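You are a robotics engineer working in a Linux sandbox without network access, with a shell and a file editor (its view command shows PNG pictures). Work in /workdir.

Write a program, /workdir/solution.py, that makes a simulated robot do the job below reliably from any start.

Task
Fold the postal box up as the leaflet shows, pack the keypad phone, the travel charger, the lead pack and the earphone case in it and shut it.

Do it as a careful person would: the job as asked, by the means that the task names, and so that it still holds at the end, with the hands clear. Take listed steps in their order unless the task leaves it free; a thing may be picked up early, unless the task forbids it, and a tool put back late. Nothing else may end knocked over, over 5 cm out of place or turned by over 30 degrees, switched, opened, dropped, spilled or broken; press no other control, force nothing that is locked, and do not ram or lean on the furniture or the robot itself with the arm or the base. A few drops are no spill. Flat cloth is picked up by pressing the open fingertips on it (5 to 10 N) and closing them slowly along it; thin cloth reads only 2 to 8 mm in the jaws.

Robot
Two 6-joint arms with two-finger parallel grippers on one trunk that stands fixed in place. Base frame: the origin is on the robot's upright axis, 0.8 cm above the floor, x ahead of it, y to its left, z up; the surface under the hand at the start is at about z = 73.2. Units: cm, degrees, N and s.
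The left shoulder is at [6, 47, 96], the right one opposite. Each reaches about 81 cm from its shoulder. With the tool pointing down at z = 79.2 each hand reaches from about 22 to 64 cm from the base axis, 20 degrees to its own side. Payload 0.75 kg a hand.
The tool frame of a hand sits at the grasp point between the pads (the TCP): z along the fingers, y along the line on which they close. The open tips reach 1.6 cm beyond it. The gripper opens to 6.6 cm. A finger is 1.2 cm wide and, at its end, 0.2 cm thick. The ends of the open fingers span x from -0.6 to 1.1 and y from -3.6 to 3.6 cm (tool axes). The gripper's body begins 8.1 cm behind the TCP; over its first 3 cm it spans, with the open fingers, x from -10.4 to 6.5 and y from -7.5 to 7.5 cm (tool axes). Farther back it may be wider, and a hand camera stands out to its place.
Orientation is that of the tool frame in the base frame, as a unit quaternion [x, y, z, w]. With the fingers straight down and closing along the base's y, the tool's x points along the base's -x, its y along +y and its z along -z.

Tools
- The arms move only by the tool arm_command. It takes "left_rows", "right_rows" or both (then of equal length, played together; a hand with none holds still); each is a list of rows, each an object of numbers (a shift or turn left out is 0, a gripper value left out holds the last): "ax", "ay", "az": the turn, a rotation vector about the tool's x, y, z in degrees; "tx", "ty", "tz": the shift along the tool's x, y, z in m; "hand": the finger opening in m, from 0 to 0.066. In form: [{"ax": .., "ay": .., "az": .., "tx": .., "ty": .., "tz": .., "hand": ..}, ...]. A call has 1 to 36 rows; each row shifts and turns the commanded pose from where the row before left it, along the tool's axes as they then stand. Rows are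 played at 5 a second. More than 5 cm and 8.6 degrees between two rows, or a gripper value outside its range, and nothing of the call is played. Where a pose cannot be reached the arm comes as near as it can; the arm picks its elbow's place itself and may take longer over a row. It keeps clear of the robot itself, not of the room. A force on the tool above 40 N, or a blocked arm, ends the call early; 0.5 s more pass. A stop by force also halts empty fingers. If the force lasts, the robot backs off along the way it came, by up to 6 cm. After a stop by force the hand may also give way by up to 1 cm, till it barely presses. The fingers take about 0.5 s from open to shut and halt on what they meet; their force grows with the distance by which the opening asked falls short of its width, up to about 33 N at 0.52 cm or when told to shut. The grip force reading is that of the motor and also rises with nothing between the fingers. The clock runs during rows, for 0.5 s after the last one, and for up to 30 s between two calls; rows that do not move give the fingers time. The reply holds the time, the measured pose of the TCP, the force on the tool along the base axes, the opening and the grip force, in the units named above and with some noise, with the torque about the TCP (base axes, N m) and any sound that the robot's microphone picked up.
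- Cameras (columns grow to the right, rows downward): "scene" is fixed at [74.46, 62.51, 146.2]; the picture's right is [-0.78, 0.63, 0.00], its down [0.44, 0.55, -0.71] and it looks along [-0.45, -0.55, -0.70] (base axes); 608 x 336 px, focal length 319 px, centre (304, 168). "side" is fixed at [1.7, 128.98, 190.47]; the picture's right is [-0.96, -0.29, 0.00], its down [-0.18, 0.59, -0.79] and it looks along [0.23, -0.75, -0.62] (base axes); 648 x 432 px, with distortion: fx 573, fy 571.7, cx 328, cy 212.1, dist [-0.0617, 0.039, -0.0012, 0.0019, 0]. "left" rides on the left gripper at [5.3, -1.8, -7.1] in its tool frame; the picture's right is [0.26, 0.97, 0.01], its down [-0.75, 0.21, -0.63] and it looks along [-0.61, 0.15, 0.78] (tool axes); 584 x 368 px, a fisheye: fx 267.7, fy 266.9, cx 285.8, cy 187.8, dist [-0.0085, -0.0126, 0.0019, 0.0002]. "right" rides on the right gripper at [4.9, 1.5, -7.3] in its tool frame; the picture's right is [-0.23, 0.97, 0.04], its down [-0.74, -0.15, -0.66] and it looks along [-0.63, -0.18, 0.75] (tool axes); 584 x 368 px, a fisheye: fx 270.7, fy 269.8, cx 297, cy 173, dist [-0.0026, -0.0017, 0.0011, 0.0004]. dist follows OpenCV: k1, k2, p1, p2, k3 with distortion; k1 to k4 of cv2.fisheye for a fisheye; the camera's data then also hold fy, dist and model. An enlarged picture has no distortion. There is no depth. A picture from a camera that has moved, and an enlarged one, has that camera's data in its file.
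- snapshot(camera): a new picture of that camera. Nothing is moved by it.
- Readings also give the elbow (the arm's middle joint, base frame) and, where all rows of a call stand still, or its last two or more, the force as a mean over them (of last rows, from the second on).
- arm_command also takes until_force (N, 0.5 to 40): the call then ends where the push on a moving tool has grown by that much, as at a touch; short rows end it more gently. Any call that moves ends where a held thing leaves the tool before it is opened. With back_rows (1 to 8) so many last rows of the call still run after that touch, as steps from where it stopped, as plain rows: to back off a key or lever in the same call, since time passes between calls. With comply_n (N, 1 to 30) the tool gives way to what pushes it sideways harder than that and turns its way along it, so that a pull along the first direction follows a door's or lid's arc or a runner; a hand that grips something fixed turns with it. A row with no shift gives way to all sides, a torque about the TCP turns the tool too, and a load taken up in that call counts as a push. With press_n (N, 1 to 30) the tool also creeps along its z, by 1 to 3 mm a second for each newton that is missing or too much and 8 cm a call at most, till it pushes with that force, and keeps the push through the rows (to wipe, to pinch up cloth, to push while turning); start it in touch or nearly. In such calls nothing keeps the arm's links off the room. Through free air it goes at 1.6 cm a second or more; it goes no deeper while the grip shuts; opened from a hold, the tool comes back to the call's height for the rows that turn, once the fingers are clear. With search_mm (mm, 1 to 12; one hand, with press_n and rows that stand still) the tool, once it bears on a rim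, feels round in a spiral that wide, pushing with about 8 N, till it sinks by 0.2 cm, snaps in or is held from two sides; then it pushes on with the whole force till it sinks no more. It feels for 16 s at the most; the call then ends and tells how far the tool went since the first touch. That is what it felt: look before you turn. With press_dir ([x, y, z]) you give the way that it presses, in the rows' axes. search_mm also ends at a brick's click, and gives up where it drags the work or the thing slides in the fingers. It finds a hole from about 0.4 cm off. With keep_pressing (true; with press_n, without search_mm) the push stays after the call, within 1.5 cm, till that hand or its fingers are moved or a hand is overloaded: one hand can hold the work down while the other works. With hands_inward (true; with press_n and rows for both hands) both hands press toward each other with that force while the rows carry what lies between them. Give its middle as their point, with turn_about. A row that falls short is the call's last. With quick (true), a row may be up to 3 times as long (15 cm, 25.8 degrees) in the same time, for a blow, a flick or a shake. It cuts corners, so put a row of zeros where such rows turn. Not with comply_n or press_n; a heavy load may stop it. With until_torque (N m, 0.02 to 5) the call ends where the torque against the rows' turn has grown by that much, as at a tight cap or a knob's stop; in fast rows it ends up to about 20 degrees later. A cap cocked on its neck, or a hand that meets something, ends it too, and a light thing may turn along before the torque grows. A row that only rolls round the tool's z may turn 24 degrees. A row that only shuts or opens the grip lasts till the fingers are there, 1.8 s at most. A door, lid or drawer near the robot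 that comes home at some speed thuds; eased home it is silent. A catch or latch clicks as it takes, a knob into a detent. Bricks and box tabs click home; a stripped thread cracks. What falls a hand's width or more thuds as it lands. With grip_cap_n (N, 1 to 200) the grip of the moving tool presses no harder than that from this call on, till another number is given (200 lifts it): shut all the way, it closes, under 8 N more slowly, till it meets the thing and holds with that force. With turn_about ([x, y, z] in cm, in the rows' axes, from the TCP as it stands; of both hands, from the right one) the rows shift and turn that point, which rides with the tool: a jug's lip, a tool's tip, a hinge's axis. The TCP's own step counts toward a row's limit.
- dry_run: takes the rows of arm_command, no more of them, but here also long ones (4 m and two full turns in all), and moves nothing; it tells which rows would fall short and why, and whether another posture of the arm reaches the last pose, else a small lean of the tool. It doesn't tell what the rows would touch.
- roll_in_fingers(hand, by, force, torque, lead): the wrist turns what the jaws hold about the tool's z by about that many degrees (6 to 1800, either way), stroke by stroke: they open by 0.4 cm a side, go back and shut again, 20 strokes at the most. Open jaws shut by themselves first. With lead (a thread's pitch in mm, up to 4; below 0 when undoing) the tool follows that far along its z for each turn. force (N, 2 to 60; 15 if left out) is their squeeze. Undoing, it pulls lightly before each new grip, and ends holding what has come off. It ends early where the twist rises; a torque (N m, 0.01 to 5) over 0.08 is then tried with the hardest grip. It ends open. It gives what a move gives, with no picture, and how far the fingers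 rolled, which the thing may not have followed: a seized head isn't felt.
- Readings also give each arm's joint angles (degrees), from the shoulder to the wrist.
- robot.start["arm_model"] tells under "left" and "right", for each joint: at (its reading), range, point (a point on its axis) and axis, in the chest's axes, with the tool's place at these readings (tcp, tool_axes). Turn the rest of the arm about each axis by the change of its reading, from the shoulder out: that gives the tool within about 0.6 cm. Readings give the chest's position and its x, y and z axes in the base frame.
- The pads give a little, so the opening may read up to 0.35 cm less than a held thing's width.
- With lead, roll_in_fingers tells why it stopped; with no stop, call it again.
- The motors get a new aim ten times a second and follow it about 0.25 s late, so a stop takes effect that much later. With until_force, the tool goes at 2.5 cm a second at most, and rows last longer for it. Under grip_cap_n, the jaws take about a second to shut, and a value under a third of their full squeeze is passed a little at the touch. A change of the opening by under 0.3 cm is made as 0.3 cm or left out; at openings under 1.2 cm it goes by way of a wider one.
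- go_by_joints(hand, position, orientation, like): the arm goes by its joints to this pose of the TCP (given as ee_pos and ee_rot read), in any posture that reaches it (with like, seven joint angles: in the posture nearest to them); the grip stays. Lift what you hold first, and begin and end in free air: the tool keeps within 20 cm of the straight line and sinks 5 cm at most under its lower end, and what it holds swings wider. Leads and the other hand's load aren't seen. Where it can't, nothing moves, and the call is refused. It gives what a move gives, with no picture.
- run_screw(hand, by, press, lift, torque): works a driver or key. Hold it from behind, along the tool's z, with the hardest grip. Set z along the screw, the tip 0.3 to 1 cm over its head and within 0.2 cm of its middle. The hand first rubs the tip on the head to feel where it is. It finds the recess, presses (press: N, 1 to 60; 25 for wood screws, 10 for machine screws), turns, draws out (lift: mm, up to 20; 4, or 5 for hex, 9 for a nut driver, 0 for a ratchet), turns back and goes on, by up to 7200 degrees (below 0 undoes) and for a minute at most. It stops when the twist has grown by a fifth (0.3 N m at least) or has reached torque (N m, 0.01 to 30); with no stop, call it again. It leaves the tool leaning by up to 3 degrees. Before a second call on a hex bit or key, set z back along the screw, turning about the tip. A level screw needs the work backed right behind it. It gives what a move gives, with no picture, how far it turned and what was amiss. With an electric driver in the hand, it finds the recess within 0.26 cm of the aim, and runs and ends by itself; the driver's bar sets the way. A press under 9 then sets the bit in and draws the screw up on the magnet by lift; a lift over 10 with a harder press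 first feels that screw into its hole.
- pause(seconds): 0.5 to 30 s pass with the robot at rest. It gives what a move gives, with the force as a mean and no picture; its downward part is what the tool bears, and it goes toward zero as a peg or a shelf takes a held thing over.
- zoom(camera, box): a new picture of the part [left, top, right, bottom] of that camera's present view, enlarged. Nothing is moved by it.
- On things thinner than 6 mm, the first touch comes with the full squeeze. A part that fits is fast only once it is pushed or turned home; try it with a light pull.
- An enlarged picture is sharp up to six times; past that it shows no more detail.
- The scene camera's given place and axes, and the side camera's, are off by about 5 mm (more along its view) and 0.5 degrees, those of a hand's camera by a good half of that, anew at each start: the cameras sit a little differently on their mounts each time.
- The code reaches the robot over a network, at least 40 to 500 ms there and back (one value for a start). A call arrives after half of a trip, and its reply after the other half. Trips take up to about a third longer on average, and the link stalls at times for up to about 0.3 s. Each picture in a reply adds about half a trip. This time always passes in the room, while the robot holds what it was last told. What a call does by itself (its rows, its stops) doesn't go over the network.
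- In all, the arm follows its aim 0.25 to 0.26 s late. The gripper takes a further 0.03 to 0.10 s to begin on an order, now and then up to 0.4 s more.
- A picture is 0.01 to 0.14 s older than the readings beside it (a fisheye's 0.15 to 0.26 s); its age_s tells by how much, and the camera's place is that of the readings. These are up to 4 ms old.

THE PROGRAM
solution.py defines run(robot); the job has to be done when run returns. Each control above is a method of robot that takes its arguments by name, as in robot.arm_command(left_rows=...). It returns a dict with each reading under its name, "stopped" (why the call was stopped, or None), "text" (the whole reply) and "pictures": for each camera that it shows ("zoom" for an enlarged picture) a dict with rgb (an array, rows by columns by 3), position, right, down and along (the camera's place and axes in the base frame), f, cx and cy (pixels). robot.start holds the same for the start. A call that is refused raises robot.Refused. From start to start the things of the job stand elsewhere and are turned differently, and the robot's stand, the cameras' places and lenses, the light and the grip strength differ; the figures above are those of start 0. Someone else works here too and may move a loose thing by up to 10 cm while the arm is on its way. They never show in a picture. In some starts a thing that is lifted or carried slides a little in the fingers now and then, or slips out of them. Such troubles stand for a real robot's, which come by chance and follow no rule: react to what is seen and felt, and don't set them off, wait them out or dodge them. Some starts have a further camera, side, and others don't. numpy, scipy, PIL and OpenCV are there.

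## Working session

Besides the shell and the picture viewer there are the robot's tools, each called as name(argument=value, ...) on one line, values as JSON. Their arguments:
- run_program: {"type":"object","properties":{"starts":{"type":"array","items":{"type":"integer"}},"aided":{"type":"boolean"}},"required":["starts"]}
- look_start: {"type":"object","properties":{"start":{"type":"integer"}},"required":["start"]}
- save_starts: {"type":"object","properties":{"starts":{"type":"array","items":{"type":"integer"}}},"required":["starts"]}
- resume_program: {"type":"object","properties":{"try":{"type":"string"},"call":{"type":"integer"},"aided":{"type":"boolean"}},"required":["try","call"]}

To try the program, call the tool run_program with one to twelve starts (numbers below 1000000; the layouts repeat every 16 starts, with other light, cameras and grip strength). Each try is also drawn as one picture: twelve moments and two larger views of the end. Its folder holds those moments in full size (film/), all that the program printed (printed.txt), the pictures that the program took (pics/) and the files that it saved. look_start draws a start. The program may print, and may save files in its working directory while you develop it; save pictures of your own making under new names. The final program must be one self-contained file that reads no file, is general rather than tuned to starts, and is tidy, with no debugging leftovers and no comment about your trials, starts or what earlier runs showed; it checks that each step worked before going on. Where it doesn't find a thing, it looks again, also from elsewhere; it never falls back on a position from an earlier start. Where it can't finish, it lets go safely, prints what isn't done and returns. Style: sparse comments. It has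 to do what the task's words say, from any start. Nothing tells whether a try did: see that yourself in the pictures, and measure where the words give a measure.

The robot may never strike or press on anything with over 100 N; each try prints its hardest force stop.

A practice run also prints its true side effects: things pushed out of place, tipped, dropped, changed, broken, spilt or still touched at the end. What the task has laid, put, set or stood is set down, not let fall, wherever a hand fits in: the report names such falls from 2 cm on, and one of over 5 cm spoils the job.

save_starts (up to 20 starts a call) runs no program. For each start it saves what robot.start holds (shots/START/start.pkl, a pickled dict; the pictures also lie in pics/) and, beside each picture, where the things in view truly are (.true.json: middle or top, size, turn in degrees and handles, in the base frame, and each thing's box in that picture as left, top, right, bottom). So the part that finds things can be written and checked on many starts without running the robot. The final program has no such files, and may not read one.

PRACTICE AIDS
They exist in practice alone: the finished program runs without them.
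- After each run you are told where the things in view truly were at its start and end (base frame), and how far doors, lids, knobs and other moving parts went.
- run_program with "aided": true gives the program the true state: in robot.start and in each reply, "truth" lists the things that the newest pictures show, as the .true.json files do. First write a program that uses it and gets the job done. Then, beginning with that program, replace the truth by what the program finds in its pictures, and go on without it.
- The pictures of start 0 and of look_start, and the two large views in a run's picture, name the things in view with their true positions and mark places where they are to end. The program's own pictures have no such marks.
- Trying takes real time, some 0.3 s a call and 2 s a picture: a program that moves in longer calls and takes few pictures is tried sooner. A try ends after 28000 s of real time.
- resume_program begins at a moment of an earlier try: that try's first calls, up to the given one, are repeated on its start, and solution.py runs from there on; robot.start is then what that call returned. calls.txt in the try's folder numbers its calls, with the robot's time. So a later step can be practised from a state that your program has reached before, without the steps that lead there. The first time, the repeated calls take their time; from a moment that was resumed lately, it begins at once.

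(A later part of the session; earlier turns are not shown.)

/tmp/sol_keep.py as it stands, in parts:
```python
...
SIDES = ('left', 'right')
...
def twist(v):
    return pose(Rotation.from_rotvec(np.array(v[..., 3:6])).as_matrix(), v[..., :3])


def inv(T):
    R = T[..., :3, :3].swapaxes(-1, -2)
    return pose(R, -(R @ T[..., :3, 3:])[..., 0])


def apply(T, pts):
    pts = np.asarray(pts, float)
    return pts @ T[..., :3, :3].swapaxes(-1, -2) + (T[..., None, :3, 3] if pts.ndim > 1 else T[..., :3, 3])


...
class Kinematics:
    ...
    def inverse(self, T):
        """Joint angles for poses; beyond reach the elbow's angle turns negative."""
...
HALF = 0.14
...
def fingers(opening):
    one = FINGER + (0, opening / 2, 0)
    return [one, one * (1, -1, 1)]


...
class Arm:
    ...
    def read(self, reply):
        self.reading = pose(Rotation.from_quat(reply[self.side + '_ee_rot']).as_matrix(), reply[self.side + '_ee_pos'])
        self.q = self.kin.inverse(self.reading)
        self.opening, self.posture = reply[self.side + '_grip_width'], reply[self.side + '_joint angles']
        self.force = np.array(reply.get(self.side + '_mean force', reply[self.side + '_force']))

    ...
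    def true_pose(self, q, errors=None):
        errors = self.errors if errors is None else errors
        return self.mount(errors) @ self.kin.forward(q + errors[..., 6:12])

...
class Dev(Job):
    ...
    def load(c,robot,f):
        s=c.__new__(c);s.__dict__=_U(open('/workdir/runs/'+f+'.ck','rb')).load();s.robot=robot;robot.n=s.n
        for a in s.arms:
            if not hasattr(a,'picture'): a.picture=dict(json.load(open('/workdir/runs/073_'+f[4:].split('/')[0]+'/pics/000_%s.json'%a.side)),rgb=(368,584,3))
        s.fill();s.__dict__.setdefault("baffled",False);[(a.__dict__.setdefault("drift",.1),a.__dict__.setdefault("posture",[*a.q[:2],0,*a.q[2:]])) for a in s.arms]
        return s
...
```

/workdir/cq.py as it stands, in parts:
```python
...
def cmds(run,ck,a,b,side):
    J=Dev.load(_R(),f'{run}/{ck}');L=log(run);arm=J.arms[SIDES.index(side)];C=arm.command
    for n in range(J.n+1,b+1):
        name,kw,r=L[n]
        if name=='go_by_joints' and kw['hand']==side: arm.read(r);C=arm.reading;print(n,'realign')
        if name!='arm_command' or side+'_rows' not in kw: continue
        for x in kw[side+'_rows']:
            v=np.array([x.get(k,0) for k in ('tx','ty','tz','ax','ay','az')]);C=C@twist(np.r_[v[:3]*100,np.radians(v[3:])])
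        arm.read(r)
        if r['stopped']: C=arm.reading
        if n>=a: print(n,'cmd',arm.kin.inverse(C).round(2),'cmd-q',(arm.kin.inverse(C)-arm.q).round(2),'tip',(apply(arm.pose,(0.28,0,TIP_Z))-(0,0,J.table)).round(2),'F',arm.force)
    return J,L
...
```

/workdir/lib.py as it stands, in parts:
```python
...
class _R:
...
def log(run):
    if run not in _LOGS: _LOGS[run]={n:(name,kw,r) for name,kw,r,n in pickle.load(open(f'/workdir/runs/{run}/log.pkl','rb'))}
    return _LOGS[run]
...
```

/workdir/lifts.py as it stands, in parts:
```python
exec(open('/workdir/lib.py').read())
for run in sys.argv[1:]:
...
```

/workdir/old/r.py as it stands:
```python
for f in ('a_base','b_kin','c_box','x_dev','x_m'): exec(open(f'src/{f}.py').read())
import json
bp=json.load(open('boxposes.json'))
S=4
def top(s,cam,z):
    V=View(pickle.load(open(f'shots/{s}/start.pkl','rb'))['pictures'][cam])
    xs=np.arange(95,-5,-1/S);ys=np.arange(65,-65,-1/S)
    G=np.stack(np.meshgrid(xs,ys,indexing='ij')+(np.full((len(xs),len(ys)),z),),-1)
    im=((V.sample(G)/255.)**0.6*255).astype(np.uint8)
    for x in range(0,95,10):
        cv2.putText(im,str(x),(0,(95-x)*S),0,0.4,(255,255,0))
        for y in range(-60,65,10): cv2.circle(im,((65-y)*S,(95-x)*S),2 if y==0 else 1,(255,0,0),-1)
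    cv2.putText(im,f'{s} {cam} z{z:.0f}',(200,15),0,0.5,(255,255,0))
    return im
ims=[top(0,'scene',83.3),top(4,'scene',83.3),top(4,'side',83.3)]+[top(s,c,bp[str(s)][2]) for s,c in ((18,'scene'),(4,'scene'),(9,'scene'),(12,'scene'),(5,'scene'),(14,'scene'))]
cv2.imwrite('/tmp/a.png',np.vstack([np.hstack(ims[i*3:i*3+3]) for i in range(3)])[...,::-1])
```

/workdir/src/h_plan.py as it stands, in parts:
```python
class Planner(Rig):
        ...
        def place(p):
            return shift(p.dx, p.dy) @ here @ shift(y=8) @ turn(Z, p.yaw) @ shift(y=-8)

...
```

```bash
cd /workdir; cat lifts.py; cat > /tmp/a.py <<'E'
exec(open('/workdir/lib.py').read())
for run,ck,n,side in (('094_start148',765,784,'left'),('094_start157',657,674,'right'),('094_start148',1094,1114,'right')):
    L=log(run);print(L[n][2]['text'][:420].replace('\n',' | '))
    J=Dev.load(_R(),f'{run}/{ck}');arm=J.arms[SIDES.index(side)];C=arm.command
    for k in range(J.n+1,n+1):
        name,kw,r=L[k]
        if name=='go_by_joints' and kw['hand']==side: arm.read(r);C=arm.reading
        if name!='arm_command' or side+'_rows' not in kw: continue
        def tip(q):
            P=apply(inv(J.box.place)@arm.true_pose(q),np.vstack(fingers(6.6)));return P[P[:,2].argmin()]+(0,0,HALF)
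        for x in kw[side+'_rows']:
            v=np.array([x.get(k,0) for k in ('tx','ty','tz','ax','ay','az')]);C=C@twist(np.r_[v[:3]*100,np.radians(v[3:])])
            if k==n: print('   cmd',tip(arm.kin.inverse(C)),end='')
        arm.read(r)
        if k>=n-1: print('\n',k,'at',tip(arm.q),'cmd',tip(arm.kin.inverse(C)))
E
python3 /tmp/a.py | cut -c1-520
```

```text
exec(open('/workdir/lib.py').read())
for run in sys.argv[1:]:
    L=log(run);lines=open(f'/workdir/runs/{run}/dev.txt').read().split('\n');out=[]
    for i,l in enumerate(lines):
        w=l.split()
        if l.startswith('CK'): name=w[3];kind=w[2]
        if l.startswith(' plan'): side=w[-1]
        if w[:1]==['.'] and w[2]=='e' and kind in('Sweep','Roll','Lid') and lines[i+1].split()[:1]==['.'] and lines[i+1].split()[2]!='e' and lines[i+2].split()[2:3]==['e']:
            n=int(w[1]);F=np.array(L[n][2][side+'_force']);F0=np.array(L[n-1][2][side+'_force'])
            res=re.search(re.escape(name)+r'=(\S+?)/',lines[i+3]);e=re.search(r'e \[(.*?)\]',l)[1].split()
            out.append('%s%s %.0f,%.0f>%s'%(name,side[0],norm(F[:2]),F[2],res and res[1]))
    print(run[-3:],' | '.join(out))
clock: 1609.2 | left_ee_pos: [27.62, 28.68, 76.08] | left_ee_rot: [-0.328, 0.926, -0.07, -0.172] | left_force: [-1.2, -0.6, 0.5] | left_moment: [-0.07, -0.01, -0.01] | left_grip_width: 6.52 | left_finger_force: 0.1 | left_joint angles: [26.5, 22.2, 0.0, 131.3, 32.2, 39.5, 38.0] | left_elbow: [21.1, 39.49, 121.49] | right_ee_pos: [35.94, 14.94, 76.62] | right_ee_rot: [0.852, -0.399, -0.03, -0.337] | right_force: [2.8, 5.4, 0.7] | right_momen

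 783 at [16.05 19.06  0.37] cmd [15.79 19.27  0.3 ]
   cmd [15.89 19.13 -0.04]   cmd [15.97 18.98 -0.39]   cmd [14.84 18.9  -0.21]   cmd [14.14 18.99 -0.12]   cmd [13.43 19.07 -0.02]   cmd [12.73 19.15  0.09]   cmd [12.89 18.79  0.55]   cmd [12.98 18.74  0.6 ]   cmd [13.05 18.7   0.64]   cmd [13.11 18.67  0.69]   cmd [13.16 18.65  0.74]   cmd [13.17 18.63  0.8 ]   cmd [13.15 18.67  0.89]   cmd [13.1  18.63  0.97]   cmd [13.24 18.71  0.76]
 784 at [15.63 19.08  0.01] cmd [13.24 18.71  0.76]
clock: 1509.0 | left_ee_pos: [49.3, 5.43, 74.96] | left_ee_rot: [-0.303, 0.949, -0.088, -0.003] | left_force: [-2.6, 3.3, 2.4] | left_moment: [-0.23, -0.05, 0.08] | left_grip_width: 0.0 | left_finger_force: 21.2 | left_joint angles: [42.0, 60.6, 0.0, 50.8, 6.3, 60.1, 74.7] | left_elbow: [27.59, 27.5, 105.6] | right_ee_pos: [32.3, -20.22, 77.1] | right_ee_rot: [0.248, 0.869, 0.407, -0.137] | right_force: [2.3, 1.4, -4.0] | right_moment: [0.0

 673 at [-2.24 31.04  0.41] cmd [-2.3  30.52  0.61]
   cmd [-2.4  30.88  0.04]   cmd [-2.51 31.24 -0.52]   cmd [-2.57 30.69 -0.38]   cmd [-2.67 30.13 -0.24]   cmd [-2.77 29.57 -0.1 ]   cmd [-2.78 29.36  0.42]
 674 at [-2.38 30.82 -0.  ] cmd [-2.78 29.36  0.42]
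clock: 2046.7 | left_ee_pos: [37.19, 17.61, 76.0] | left_ee_rot: [0.942, 0.224, -0.111, 0.225] | left_force: [-0.6, 0.0, 1.9] | left_moment: [0.0, -0.08, -0.05] | left_grip_width: 0.0 | left_finger_force: 18.7 | left_joint angles: [30.9, 33.1, 0.0, 111.3, 50.0, 36.9, -163.6] | left_elbow: [24.31, 36.01, 117.89] | right_ee_pos: [28.53, 7.37, 76.87] | right_ee_rot: [0.44, 0.884, 0.103, -0.12] | right_force: [-6.6, -12.2, 0.4] | right_moment: 

 1113 at [-3.37 34.82  0.61] cmd [-2.84 34.75  1.04]
   cmd [-3.46 34.92  0.17]   cmd [-3.99 35.14 -0.67]   cmd [-5.6  33.09 -0.33]   cmd [-6.94 31.42 -0.11]   cmd [-7.9  30.12  0.17]   cmd [-7.37 30.16  1.22]   cmd [-7.28 30.09  1.43]   cmd [-7.17 30.03  1.65]   cmd [-6.92 30.06  1.87]   cmd [-6.72 30.08  2.08]   cmd [-6.53 30.09  2.28]   cmd [-6.35 30.1   2.49]   cmd [-6.18 30.12  2.69]
 1114 at [-4.19 34.19 -0.03] cmd [-6.18 30.12  2.69]
```

```bash
cd /workdir; cat > /tmp/a.py <<'E'
exec(open('/workdir/lib.py').read())
for run,ck,n,side in (('094_start148',765,784,'left'),('094_start157',657,674,'right'),('094_start148',1094,1114,'right')):
    L=log(run)
    J=Dev.load(_R(),f'{run}/{ck}');arm=J.arms[SIDES.index(side)];C=arm.command;Q=[]
    for k in range(J.n+1,n+1):
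        name,kw,r=L[k]
        if name=='go_by_joints' and kw['hand']==side: arm.read(r);C=arm.reading
        if name!='arm_command' or side+'_rows' not in kw: continue
        for x in kw[side+'_rows']:
            v=np.array([x.get(k,0) for k in ('tx','ty','tz','ax','ay','az')]);C=C@twist(np.r_[v[:3]*100,np.radians(v[3:])])
            if k==n: Q.append(arm.kin.inverse(C))
        arm.read(r)
    P=np.vstack(fingers(6.6));loc=P[apply(arm.pose,P)[:,2].argmin()];P0=apply(arm.pose,loc)
    def tip(q): return apply(arm.true_pose(q),loc)
    out=[]
    for qc in Q[:10]:
        q=arm.q.copy()
        for _ in range(8):
            Jm=np.array([(tip(q+np.eye(6)[i]*.01)-tip(q))/np.radians(.01) for i in range(6)]).T
            Cm=Jm/arm.STIFFNESS@Jm.T;F=np.linalg.solve(Cm,tip(q)+Jm@np.radians(qc-q)-P0);q=qc-np.degrees(Jm.T@F/arm.STIFFNESS)
        out.append((F@J.box.place[:3,:3]).round())
    R=J.box.place[:3,:3];print(*out);print(np.linalg.inv(R.T@Cm@R).round(1));print([l for l in L[n][2]['text'].split('\n') if 'stop' in l or 'back' in l])
E
python3 /tmp/a.py | cut -c1-520
```

```text
[ 1.  0. -1.] [ 0.  1. -9.] [-4.  0. -7.] [-7.  0. -8.] [-9. -0. -8.] [-12.  -0.  -8.] [-11.  -2.   2.] [-11.  -2.   2.] [-11.  -2.   2.] [-11.  -2.   1.]
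[[ 6.1 -0.7  7.2]
 [-0.7  3.5 -3.4]
 [ 7.2 -3.4 30.7]]
['stops so far: 4, the hardest at 44 N', 'stopped in row 7 (left hand): the force on the tool passed its limit at 40 N (the readings are from after the stop); the commanded pose is now the measured one']
[-0.  1.  1.] [ 0. -1. -5.] [ 1. -3. -7.] [ 1. -6. -8.] [  2.  -9. -10.] [ 1. -7. -3.]
[[ 3.2 -2.3 -2.9]
 [-2.3  7.2  7.4]
 [-2.9  7.4 16.1]]
['stops so far: 1, the hardest at 40 N', 'stopped in row 6 (right hand): the force on the tool passed its limit at 40 N (the readings are from after the stop); the commanded pose is now the measured one']
[-1.  3.  2.] [-0.  2. -3.] [ 0. -3. -3.] [ 1. -8. -3.] [  2. -12.  -4.] [  0. -10.   3.] [  0. -10.   4.] [ -0. -10.   5.] [-0. -9.  6.] [-0. -9.  7.]
[[ 3.5 -3.8 -4.1]
 [-3.8  7.   6.1]
 [-4.1  6.1 11.5]]
['stops so far: 12, the hardest at 50 N', 'stopped in row 7 (right hand): the force on the tool passed its limit at 40 N (the readings are from after the stop); the commanded pose is now the measured one']
```

```bash
cd /workdir; ls; ls src; wc -l src/*.py; cat mk.sh; cat ed.py; cat /tmp/m.py /tmp/mix.py /tmp/r.py; free -m
```

```text
boxposes.json
cq.py
dq.sh
dump.py
dv.sh
ed.py
ev.py
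fake.py
fk.sh
fsum.py
geo.py
lg.py
lib.py
lifts.py
map.py
mk.sh
mont.py
nt.sh
old
pic.py
pics
replay.py
rg.sh
runs
shots
sm.sh
solution.py
src
start0
stops.py
why.py
a_base.py
b_kin.py
c_box.py
c_item.py
d_arm.py
e_rig.py
f_sight.py
g_moves.py
h_plan.py
h_watch.py
h_x_survey.py
h_y_handle.py
i_fold.py
j_job.py
x_dev.py
x_job.py
   205 src/a_base.py
    53 src/b_kin.py
   123 src/c_box.py
    28 src/c_item.py
   132 src/d_arm.py
   185 src/e_rig.py
   116 src/f_sight.py
   295 src/g_moves.py
    74 src/h_plan.py
   125 src/h_watch.py
   201 src/h_x_survey.py
   152 src/h_y_handle.py
   260 src/i_fold.py
   139 src/j_job.py
    21 src/x_dev.py
    81 src/x_job.py
  2190 total
cd /workdir; cat src/[a-w]_*.py src/x_{dev,job}.py $@ > solution.py
def sub(f,a,b):
    f='/workdir/src/'+f; s=open(f).read(); assert s.count(a)==1,(f,s.count(a),a); open(f,'w').write(s.replace(a,b))
def between(f,a,b,new):
    f='/workdir/src/'+f; s=open(f).read(); i=s.index(a); j=s.index(b,i+1) if b else len(s); open(f,'w').write(s[:i]+new+s[j:])
def main(robot):
    global Job
    Job=Dev;_run(robot)
def main(robot):
    global Job
    if int(robot.start['left_ee_pos'][0]*100)%2: robot.start={**robot.start,'pictures':{k:v for k,v in robot.start['pictures'].items() if k!='side'}}
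    print('cameras',list(robot.start['pictures']))
    Job=Dev;_run(robot)
def main(robot):
    s=Dev.auto(robot,'089_start118/914')
    Dev.dump=lambda *a:0
    s.once()
               total        used        free      shared  buff/cache   available
Mem:            3984         398        3472          13         371        3586
Swap:              0           0           0
```

```bash
cd /workdir/src; cat a_base.py b_kin.py c_box.py c_item.py d_arm.py
```

```text
import re
from collections import namedtuple
from contextlib import suppress
from itertools import product
from types import SimpleNamespace

import cv2
import numpy as np
from scipy.spatial.transform import Rotation

X, Y, Z = np.eye(3)
SIDES = ('left', 'right')
DOWN = np.diag([-1.0, 1, -1])


def vec(*parts):
    return np.stack(np.broadcast_arrays(*parts), -1).astype(float)


def norm(v):
    return np.linalg.norm(v, axis=-1)


def unit(v):
    return v / norm(v)[..., None]


def rot(axis, deg):
    x, y, z = axis
    K = np.array([[0, -z, y], [z, 0, -x], [-y, x, 0]], float)
    a = np.radians(deg)[..., None, None]
    return np.eye(3) + np.sin(a) * K + (1 - np.cos(a)) * (K @ K)


def rotvec(R):
    return Rotation.from_matrix(R).as_rotvec()


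def pose(R=np.eye(3), p=(0, 0, 0)):
    T = np.zeros(np.broadcast_shapes(np.shape(R)[:-2], np.shape(p)[:-1]) + (4, 4))
    T[..., :3, :3], T[..., :3, 3], T[..., 3, 3] = R, p, 1
    return T


def shift(x=0, y=0, z=0):
    return pose(p=vec(x, y, z))


def turn(axis, deg):
    return pose(rot(axis, deg))


def twist(v):
    return pose(Rotation.from_rotvec(np.array(v[..., 3:6])).as_matrix(), v[..., :3])


def inv(T):
    R = T[..., :3, :3].swapaxes(-1, -2)
    return pose(R, -(R @ T[..., :3, 3:])[..., 0])


def apply(T, pts):
    pts = np.asarray(pts, float)
    return pts @ T[..., :3, :3].swapaxes(-1, -2) + (T[..., None, :3, 3] if pts.ndim > 1 else T[..., :3, 3])


def blend(A, B, t):
    part = cv2.Rodrigues(t * rotvec(A[:3, :3].T @ B[:3, :3]))[0]
    return pose(A[:3, :3] @ part, A[:3, 3] + t * (B[:3, 3] - A[:3, 3]))


def gap(A, B):
    return norm(B[:3, 3] - A[:3, 3]), np.degrees(norm(rotvec(A[:3, :3].T @ B[:3, :3])))


def heading(T):
    return np.degrees(np.arctan2(T[..., 1, 0], T[..., 0, 0]))


def wrap(deg, period=360):
    return (deg + period / 2) % period - period / 2


def sin(deg):
    return np.sin(np.radians(deg))


def cos(deg):
    return np.cos(np.radians(deg))


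def short_of(value, least):
    return np.maximum(least - value, 0)


def block(xs, ys, zs):
    return np.array([(x, y, z) for x in xs for y in ys for z in zs], float)


def rectangle(x0, x1, y0, y1):
    return np.array([(x0, y0), (x1, y0), (x1, y1), (x0, y1)], float)


def prism(outline, low, high):
    """A convex solid as its bounding planes, from an anticlockwise outline."""
    along = np.roll(outline, -1, 0) - outline
    out = unit(vec(along[:, 1], -along[:, 0], 0))
    planes = [[*n, -n[:2] @ p] for n, p in zip(out, outline)] + [[0, 0, 1, -high], [0, 0, -1, low]]
    return np.array(planes + planes[-1:] * (10 - len(planes)))


def distance(solids, pts):
    if not len(solids):
        return np.full(pts.shape[:-1], 99.0)
    planes = np.asarray(solids, np.float32).swapaxes(0, 1)
    flat = np.ones((4, pts[..., 0].size), np.float32)
    flat[:3] = pts.reshape(-1, 3).T
    return (planes.reshape(-1, 4) @ flat).reshape(10, len(solids), -1).max(0).min(0).reshape(pts.shape[:-1])


def blocked(solids, eye, rays, far):
    """Whether rays from a point run into a solid within their lengths."""
    planes = np.asarray(solids, np.float32).swapaxes(0, 1)
    rate = planes[..., :3] @ rays.T.astype(np.float32) + np.float32(1e-9)
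    at = -(planes @ np.float32([*eye, 1]))[..., None] / rate
    return (np.where(rate < 0, at, 0).max(0) < np.where(rate > 0, at, far).min(0).clip(None, far)).any(0)


def clumps(pts, cell):
    """The hulls of the groups that points on a plane form."""
    if not len(pts):
        return []
    cells = tuple(np.int32((pts - pts.min(0)) / cell).T)
    grid = np.zeros(np.max(cells, 1) + 1, np.uint8)
    grid[cells] = 1
    count, labels = cv2.connectedComponents(cv2.dilate(grid, np.ones((2, 2), np.uint8)))
    return [cv2.convexHull(np.float32(pts[labels[cells] == label]))[:, 0] for label in range(1, count)]


def enclosing(outline, z):
    """The smallest rectangle round an outline: its place, length and width."""
    middle, sides, angle = cv2.minAreaRect(outline)
    return shift(*middle, z) @ turn(Z, angle + 90 * (sides[1] > sides[0])), max(sides), min(sides)


class Failed(Exception):
    pass


class View:
    """A picture with its camera's lens and pose."""

    def __init__(self, pic):
        self.rgb = np.ascontiguousarray(pic['rgb'])
        self.h, self.w = self.rgb.shape[:2]
        axes = np.array([pic['right'], pic['down'], pic['along']], float).T
        self.T = pose(Rotation.from_matrix(axes).as_matrix(), pic['position'])
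        self.f = np.array([pic['f'], pic.get('fy', pic['f'])], float)
        self.c = np.array([pic['cx'], pic['cy']], float) - 0.5
        self.model = pic.get('model')
        self.dist = np.array(pic.get('dist', np.zeros(5)), float)

    def pixels(self, pts, T=None):
        q = apply(inv(self.T if T is None else T), pts)
        k = self.dist
        if self.model == 'fisheye':
            r = np.hypot(q[..., 0], q[..., 1]) + 1e-9
            a = np.minimum(np.arctan2(r, q[..., 2]), 1.6)
            s = a * a
            m = q[..., :2] * (a * (1 + s * (k[0] + s * (k[1] + s * (k[2] + s * k[3])))) / r)[..., None]
        else:
            m = q[..., :2] / np.maximum(q[..., 2:], 1e-3)
            x, y = np.clip(m[..., 0], -1.2, 1.2), np.clip(m[..., 1], -1.2, 1.2)
            s = x * x + y * y
            m = m * (1 + s * (k[0] + s * (k[1] + s * k[4])))[..., None] + np.stack(
                [2 * k[2] * x * y + k[3] * (s + 2 * x * x), k[2] * (s + 2 * y * y) + 2 * k[3] * x * y], -1)
        return m * self.f + self.c

    def rays(self, px, T=None):
        m = (np.asarray(px, float) - self.c) / self.f
        k = self.dist
        if self.model == 'fisheye':
            r = np.linalg.norm(m, axis=-1) + 1e-9
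            a = r.copy()
            for _ in range(8):
                s = np.minimum(a * a, 2.5)
                a = r / (1 + s * (k[0] + s * (k[1] + s * (k[2] + s * k[3]))))
            d = np.concatenate([m * (np.sin(a) / r)[..., None], np.cos(a)[..., None]], -1)
        else:
            m = cv2.undistortPoints(m.reshape(-1, 1, 2), np.eye(3), k).reshape(m.shape)
            d = np.concatenate([m, np.ones_like(m[..., :1])], -1)
            d /= np.linalg.norm(d, axis=-1, keepdims=True)
        return d @ (self.T if T is None else T)[:3, :3].T

    def on_plane(self, px, z):
        d = self.rays(px)
        return self.T[:3, 3] + d * ((z - self.T[2, 3]) / np.minimum(d[..., 2:], -1e-3))

    def inside(self, px, margin=2):
        return ((px >= margin) & (px <= np.array([self.w, self.h]) - 1 - margin)).all(-1)


def sample(image, px):
    grid = np.float32(px).reshape(len(px), -1, 2)
    return cv2.remap(image, grid, None, cv2.INTER_LINEAR).reshape(px.shape[:-1] + image.shape[2:])

class Kinematics:
    """Six joints with a spherical wrist, built from the robot's own model."""

    def __init__(self, start, side):
        m = start['arm_model'][side]
        used = [i for i, r in enumerate(m['range']) if r[1] > r[0]]
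        chest = pose(np.array(start['chest axes'], float).T, start['chest position'])
        self.used = used
        self.limits = np.array(m['range'], float)[used]
        self.axis = np.array([unit(chest[:3, :3] @ m['axis'][i]) for i in used])
        self.point = apply(chest, np.array(m['point'])[used])
        self.tool = chest @ pose(Rotation.from_matrix(np.array(m['tool_axes']).T).as_matrix(), m['tcp'])
        self.tool, self.axis, self.point = self.chain(-np.array(m['at'])[used])
        self.shoulder = self.point[1]
        self.wrist = apply(inv(self.tool), self.point[4])

    def chain(self, q):
        R, t = np.eye(3), np.zeros(np.shape(q)[:-1] + (3,))
        axes, points = [], []
        for i, (a, p) in enumerate(zip(self.axis, self.point)):
            points.append(R @ p + t)
            R = R @ rot(a, q[..., i])
            axes.append(R @ a)
            t = points[-1] - R @ p
        return pose(R, t) @ self.tool, np.stack(axes, -2), np.stack(points, -2)

    def forward(self, q):
        return self.chain(q)[0]

    def jacobian(self, q):
        T, axes, points = self.chain(q)
        return np.concatenate([np.cross(axes, T[..., None, :3, 3] - points), axes], -1)

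    def inverse(self, T):
        """Joint angles for poses; beyond reach the elbow's angle turns negative."""
        d = apply(T, self.wrist) - self.shoulder
        upper, fore = self.point[2] - self.point[1], self.point[4] - self.point[2]
        a, b, c = norm(upper), norm(fore), norm(d)
        rise = np.arcsin(d[..., 2] / c)
        over = np.maximum(c - a - b, 0) / a
        up = rise + np.arccos(np.clip((a * a + c * c - b * b) / (2 * a * c), -1, 1)) - over
        down = rise - np.arccos(np.clip((b * b + c * c - a * a) / (2 * b * c), -1, 1)) + over
        q = np.zeros(np.shape(c) + (6,))
        q[..., 0] = np.degrees(np.arctan2(d[..., 1], d[..., 0])) * np.sign(self.axis[0, 2])
        q[..., 1] = np.degrees(np.arctan2(upper[2], upper[0]) - up)
        q[..., 2] = np.degrees(np.arctan2(fore[2], fore[0]) - down) - q[..., 1]
        frame = self.tool[:3, :3].T @ np.array([np.cross(self.axis[4], self.axis[3]), self.axis[4], self.axis[3]]).T
        W = frame.T @ (inv(self.forward(q)) @ T)[..., :3, :3] @ frame
        sign = np.sign(self.axis[5] @ self.axis[3])
        q[..., 3:] = np.degrees(vec(np.arctan2(W[..., 1, 2], W[..., 0, 2]), np.arccos(np.clip(W[..., 2, 2], -1, 1)),
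                                    sign * np.arctan2(W[..., 2, 1], -W[..., 2, 0])))
        return q

# The blank's die cut, flat: x across it, y from the front wall to the lid, z up from the card's middle.
HALF = 0.14
SIDE_X, WALL_Y, EAR_Y, RIM_Y, INNER_Y, WING_X, FLAP_Y = 11.14, 8.67, 8.32, 13.55, 14.25, 10.69, 29.86


def mirrored(points):
    return points + [(-x, y) for x, y in points[::-1]]


def die_cut():
    """Panels by name: parent, a point of the crease, the way the panel extends from it, outline."""
    cut = {
        'base': (None, (0, 0), Y, mirrored([(SIDE_X, -WALL_Y), (SIDE_X, WALL_Y)])),
        'front': ('base', (0, -WALL_Y), -Y, mirrored([(11.3, -RIM_Y), (11.3, -WALL_Y)])),
        'rim': ('front', (0, -RIM_Y), -Y, mirrored([(10.9, -INNER_Y), (10.9, -RIM_Y)])),
        'inner': ('rim', (0, -INNER_Y), -Y, mirrored([(10.57, -18.77), (10.9, -INNER_Y)])),
        'back': ('base', (0, WALL_Y), Y, mirrored([(SIDE_X, WALL_Y), (SIDE_X, RIM_Y)])),
        'lid': ('back', (0, RIM_Y), Y, mirrored([(WING_X, RIM_Y), (WING_X, FLAP_Y)])),
        'flap': ('lid', (0, FLAP_Y), Y, mirrored([(10.28, FLAP_Y), (9.04, 34.06)])),
    }
    for s, tag in ((1, '+'), (-1, '-')):
        half = {
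            'side': ('base', (s * SIDE_X, 0), s * X,
                     [(SIDE_X, -EAR_Y), (16.05, -EAR_Y), (16.05, EAR_Y), (SIDE_X, EAR_Y)]),
            'front ear': ('side' + tag, (0, -EAR_Y), -Y,
                          [(11.48, -14.16), (14.86, -14.16), (15.88, -12.14), (15.88, -EAR_Y), (11.48, -EAR_Y)]),
            'back ear': ('side' + tag, (0, EAR_Y), Y,
                         [(11.48, EAR_Y), (15.88, EAR_Y), (15.88, 12.14), (14.86, 14.14), (11.48, 14.14)]),
            'wing': ('lid', (s * WING_X, 0), s * X,
                     [(WING_X, 14.3), (11.5, 14.6), (12.4, 15.1), (13.2, 15.95), (14.1, 17.4), (14.82, 18.86),
                      (14.82, 27.77), (WING_X, 29.33)]),
        }
        for name, (parent, crease, way, outline) in half.items():
            cut[name + tag] = (parent, crease, way, [(s * x, y) for x, y in outline][::s])
    return {name: (parent, np.array([*crease, 0.0]), way, np.array(outline))
            for name, (parent, crease, way, outline) in cut.items()}


PANELS = die_cut()


def panel_poses(angles):
    poses = {}
    for name, (parent, crease, way, _) in PANELS.items():
        R = rot((way[1], -way[0], 0), angles[name])
        poses[name] = poses.get(parent, np.eye(4)) @ pose(R, crease - R @ crease)
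    return poses


def lineage(name):
    return {name} | lineage(PANELS[name][0]) if name else set()


def stacked(poses):
    return np.stack(np.broadcast_arrays(*poses.values()), -3)


def outside_by(outline, pts):
    """How far points lie outside a convex anticlockwise outline (below zero: inside)."""
    along = np.roll(outline, -1, 0) - outline
    out = np.c_[along[:, 1], -along[:, 0]] / np.linalg.norm(along, axis=1)[:, None]
    return (pts[..., :2] @ out.T - (out * outline).sum(1)).max(-1)


def edge_samples(step=0.6):
    """Points on the panels' edges: panel, place, direction, whether it is cut there and shows its dark flutes."""
    rows = []
    for index, (_, _, _, outline) in enumerate(PANELS.values()):
        for a, b in zip(outline, np.roll(outline, -1, 0)):
            way, count = unit(vec(*(b - a), 0)), int(round(norm(b - a) / step))
            for t in (np.arange(count) + 0.5) / count:
                p = vec(*(a + t * (b - a)), 0)
                cut = min(outside_by(panel[3], p + 0.05 * np.cross(way, Z)) for panel in PANELS.values()) > 0
                rows.append((index, p, way, cut, cut and abs(way[1]) > 0.7))
    return SimpleNamespace(**dict(zip(('panel', 'point', 'way', 'cut', 'fluted'), map(np.array, zip(*rows)))))


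def face_samples():
    grid = block(np.arange(-15.5, 16), np.arange(-18.5, 34), [0])[::3]
    inside = np.array([outside_by(panel[3], grid) < 0 for panel in PANELS.values()])
    return SimpleNamespace(panel=inside.argmax(0)[inside.any(0)], point=grid[inside.any(0)])


def carried(frames, points):
    return (frames[..., :3, :3] @ points[..., None])[..., 0] + frames[..., :3, 3]


EDGES, FACES = edge_samples(), face_samples()
SLABS = {name: prism(panel[3], -HALF, HALF) for name, panel in PANELS.items()}
LENGTH = {name: float(((outline - crease[:2]) @ way[:2]).max()) for name, (_, crease, way, outline) in PANELS.items()}
WIDTH = {name: float(np.ptp(outline @ np.cross(way, Z)[:2])) for name, (_, _, way, outline) in PANELS.items()}


class Box:
    """Where the box lies and how far each crease is folded."""

    def __init__(self, place):
        self.place = place
        self.angles = dict.fromkeys(PANELS, 0.0)

    def panels(self, bent=None):
        return panel_poses({**self.angles, **(bent or {})})

    def crease(self, name, bent=None):
        """A crease's frame: x along it from its middle, y where the flat panel points, z to its inside."""
        parent, point, way, outline = PANELS[name]
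        along = np.cross(way, Z)
        span = (outline - point[:2]) @ along[:2]
        return self.panels(bent)[parent] @ pose(np.array([along, way, Z]).T, point + along * (span.max() + span.min()) / 2)

    def solids(self, bent=None, lift=np.eye(4)):
        poses = self.panels(bent)
        return [slab @ inv(lift @ poses[name]) for name, slab in SLABS.items()]

    def outline(self, bent=None):
        poses, cut = self.panels(bent), np.flatnonzero(EDGES.cut)[::6]
        corners = [apply(poses[name], vec(*PANELS[name][3].T, 0)) for name in SLABS]
        return np.vstack(corners + [carried(stacked(poses)[EDGES.panel[cut]], EDGES.point[cut])])

    def points(self):
        frames = stacked(self.panels())
        return np.vstack([carried(frames[EDGES.panel], EDGES.point)[::4], carried(frames[FACES.panel], FACES.point)[::4]])


# Rough length, width and height, and the colour that marks each thing.
ITEMS = {
    'keypad phone': ((11.2, 4.85, 1.65), lambda r, g, b, pale: r > 1.12 * g + np.maximum(g - b, 0) + 6),
    'lead pack': ((9.5, 4.5, 2.0), lambda r, g, b, pale: g > 1.1 * np.maximum(r, b) + 5),
    'earphone case': ((5.65, 5.05, 2.05), lambda r, g, b, pale: (b > 1.65 * r + 6) & (b > 1.3 * g)),
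    'travel charger': ((5.8, 3.65, 2.1), lambda r, g, b, pale: (pale > 0.5) & (g < 0.58 * (r + b))),
}


class Item:
    """A thing to be packed; its place is the middle of its underside, with x along it."""

    def __init__(self, name, place, size):
        self.name, self.place, self.size = name, place, np.array(size)
        self.on_edge = size[2] > 3

    def outline(self, margin=0.0):
        long, wide = self.size[:2] / 2 + margin
        return rectangle(-long, long, -wide, wide)

    def corners(self, margin):
        return apply(self.place, vec(*self.outline(margin).T, self.size[2]))

    @property
    def solid(self):
        return prism(self.outline(), -5, self.size[2]) @ inv(self.place)


TIP_Z, WIDE = 1.65, 6.6
FINGER_CUTS = np.array([(TIP_Z, -0.22, 0.78, 0.0, 0.17), (-3.0, -2.0, 1.85, 0.48, 2.25), (-4.8, -2.7, 2.8, 0.66, 2.7),
                        (-7.2, -2.0, 2.0, 0.75, 2.75)])


def finger_points():
    rows = []
    for z in (TIP_Z, 0.9, 0.1, -0.9, -1.9, -3.0, -4.0, -4.8, -6.0, -7.2):
        x0, x1, y0, y1 = (np.interp(-z, -FINGER_CUTS[:, 0], column) for column in FINGER_CUTS.T[1:])
        rows.append(block((x0, x1), (y0, y1), [z]))
    return np.vstack(rows)


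FINGER = finger_points()
HOUSINGS = [block((-1.85, 1.85), np.linspace(-7.5, 7.5, 7), (-7.2, -10)),
            block((-11, -8, -5, -2), (-2.7, 0, 2.7), (-9.5, -14)),
            block((3.5, 6.5), (-3.3, 0, 3.3), (-7, -9.5)),
            block((-3.5, 3.5), (-3.5, 3.5), (-11, -14, -17, -20, -23))]
HAND_BALLS = np.array([(0, y, -8.6, 2.3) for y in (-6, -3, 0, 3, 6)] + [(-8.3, 0, -11.8, 3.7), (-4, 0, -11.8, 3.5),
                      (4.7, 0, -8.3, 3.0), (0, 0, -12, 4.2), (0, 0, -16, 4.2)])
FINGER_BALLS = np.array([(0.3, 0.3, 0.9, 0.9), (0.1, 0.9, -1.3, 1.6), (0, 1.6, -4.5, 2.6)])


def fingers(opening):
    one = FINGER + (0, opening / 2, 0)
    return [one, one * (1, -1, 1)]


def wrench(force, lever=np.zeros(3)):
    return np.concatenate(np.broadcast_arrays(force, np.cross(lever, force)), -1)


class Arm:
    """One arm: maps between its readings and the true tool pose, and makes up for its soft joints."""

    FRICTION = np.array([0.25, 0.58, 0.3, 0.15, 0.08, 0.33])
    STIFFNESS = np.array([43, 265, 227, 10, 37, 10.4]) * 100
    MOST_GIVE = 5.8
    SPREAD = np.repeat((0.4, 0.006, 0.7, 2.0, 0.35, 0.005), 3)
    EASY = np.array([(-40, 115), (-45, 62), (34, 150), (-120, 120), (16, 112), (-163, 163)], float)

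    def __init__(self, start, side):
        self.side, self.sign = side, 1 if side == 'left' else -1
        self.kin = Kinematics(start, side)
        self.errors, self.gains = np.zeros(18), np.ones(3)
        self.read(start)
        self.picture = start['pictures'][side]
        self.camera = inv(self.reading) @ View(self.picture).T
        self.asked = self.opening
        self.engaged, self.load, self.drift = False, None, 0
        self.restart()

    def read(self, reply):
        self.reading = pose(Rotation.from_quat(reply[self.side + '_ee_rot']).as_matrix(), reply[self.side + '_ee_pos'])
        self.q = self.kin.inverse(self.reading)
        self.opening, self.posture = reply[self.side + '_grip_width'], reply[self.side + '_joint angles']
        self.force = np.array(reply.get(self.side + '_mean force', reply[self.side + '_force']))

    def restart(self):
        self.command, self.aim = self.reading, self.q
        self.push = self.way = self.strain = self.bias = np.zeros(6)

    def mount(self, errors=None):
        errors = self.errors if errors is None else errors
        return pose(p=self.kin.shoulder) @ twist(errors) @ pose(p=-self.kin.shoulder)

    def true_pose(self, q, errors=None):
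        errors = self.errors if errors is None else errors
        return self.mount(errors) @ self.kin.forward(q + errors[..., 6:12])

    def camera_pose(self, q, errors=None):
        errors = self.errors if errors is None else errors
        return self.true_pose(q, errors) @ self.camera @ twist(errors[..., 12:])

    def joints(self, T):
        return self.kin.inverse(inv(self.mount()) @ T) - self.errors[6:12]

    @property
    def pose(self):
        return self.true_pose(self.q)

    @property
    def goal(self):
        return self.true_pose(self.aim)

    def awkward(self, q):
        return 0.15 * (short_of(q, self.EASY[:, 0]) + short_of(self.EASY[:, 1], q)).sum(-1)

    def balls(self, q, opening):
        T, _, joints = self.kin.chain(q + self.errors[6:12])
        one = FINGER_BALLS + (0, opening / 2, 0, 0)
        hand = np.vstack([one, one * (1, -1, 1, 1), HAND_BALLS])
        t = np.linspace(0, 1, 7)[:, None]
        links = [joints[..., a:a + 1, :] * (1 - t) + joints[..., b:b + 1, :] * t for a, b in ((4, 2), (2, 1))]
        centres = np.concatenate([apply(T, hand[:, :3])] + links, -2)
        return apply(self.mount(), centres), np.r_[hand[:, 3], [4.0] * 7, [5.5] * 7]

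    def give(self, q, push):
        """How far the joints, and the tool with them, yield under a push."""
        J = self.kin.jacobian(q)
        strain = (J * push[..., None, :]).sum(-1) / self.STIFFNESS
        return np.degrees(strain), norm((J[..., :3] * strain[..., None]).sum(-2))

    def order(self, q, push, opening):
        """The pose to command so that the joints come to q against their friction and a push."""
        strain, far = self.give(q, push)
        strain = strain * self.MOST_GIVE / max(far, self.MOST_GIVE)
        self.way = np.clip(self.way + (q - self.aim) / 0.08 + (strain - self.strain) / 0.4, -1, 1)
        self.aim, self.push, self.strain = q, push, strain
        if opening is not None:
            self.asked = opening = min(max(float(opening), 0.0), WIDE)
        low, high = self.kin.limits.T
        return self.kin.forward(np.clip(q + strain + self.way * self.FRICTION + self.bias, low + 0.7, high - 0.7)), opening

    def divided(self, orders):
        here, pieces = self.command, []
        for there, opening in orders:
            far, wide = gap(here, there)
            count = int(max(far / 4.6, wide / 8.2)) + 1
            pieces += [(blend(here, there, i / count), None) for i in range(1, count)] + [(there, opening)]
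            here = there
        return pieces

    def rows(self, orders, count):
        rows = []
        for there, opening in orders[:count]:
            step, self.command = inv(self.command) @ there, there
            values = [*step[:3, 3] / 100, *np.degrees(rotvec(step[:3, :3]))] + ([] if opening is None else [round(opening / 100, 5)])
            rows.append(dict(zip(('tx', 'ty', 'tz', 'ax', 'ay', 'az', 'hand'), map(float, values))))
        return rows + [{'tx': 0.0}] * (count - len(rows))
```

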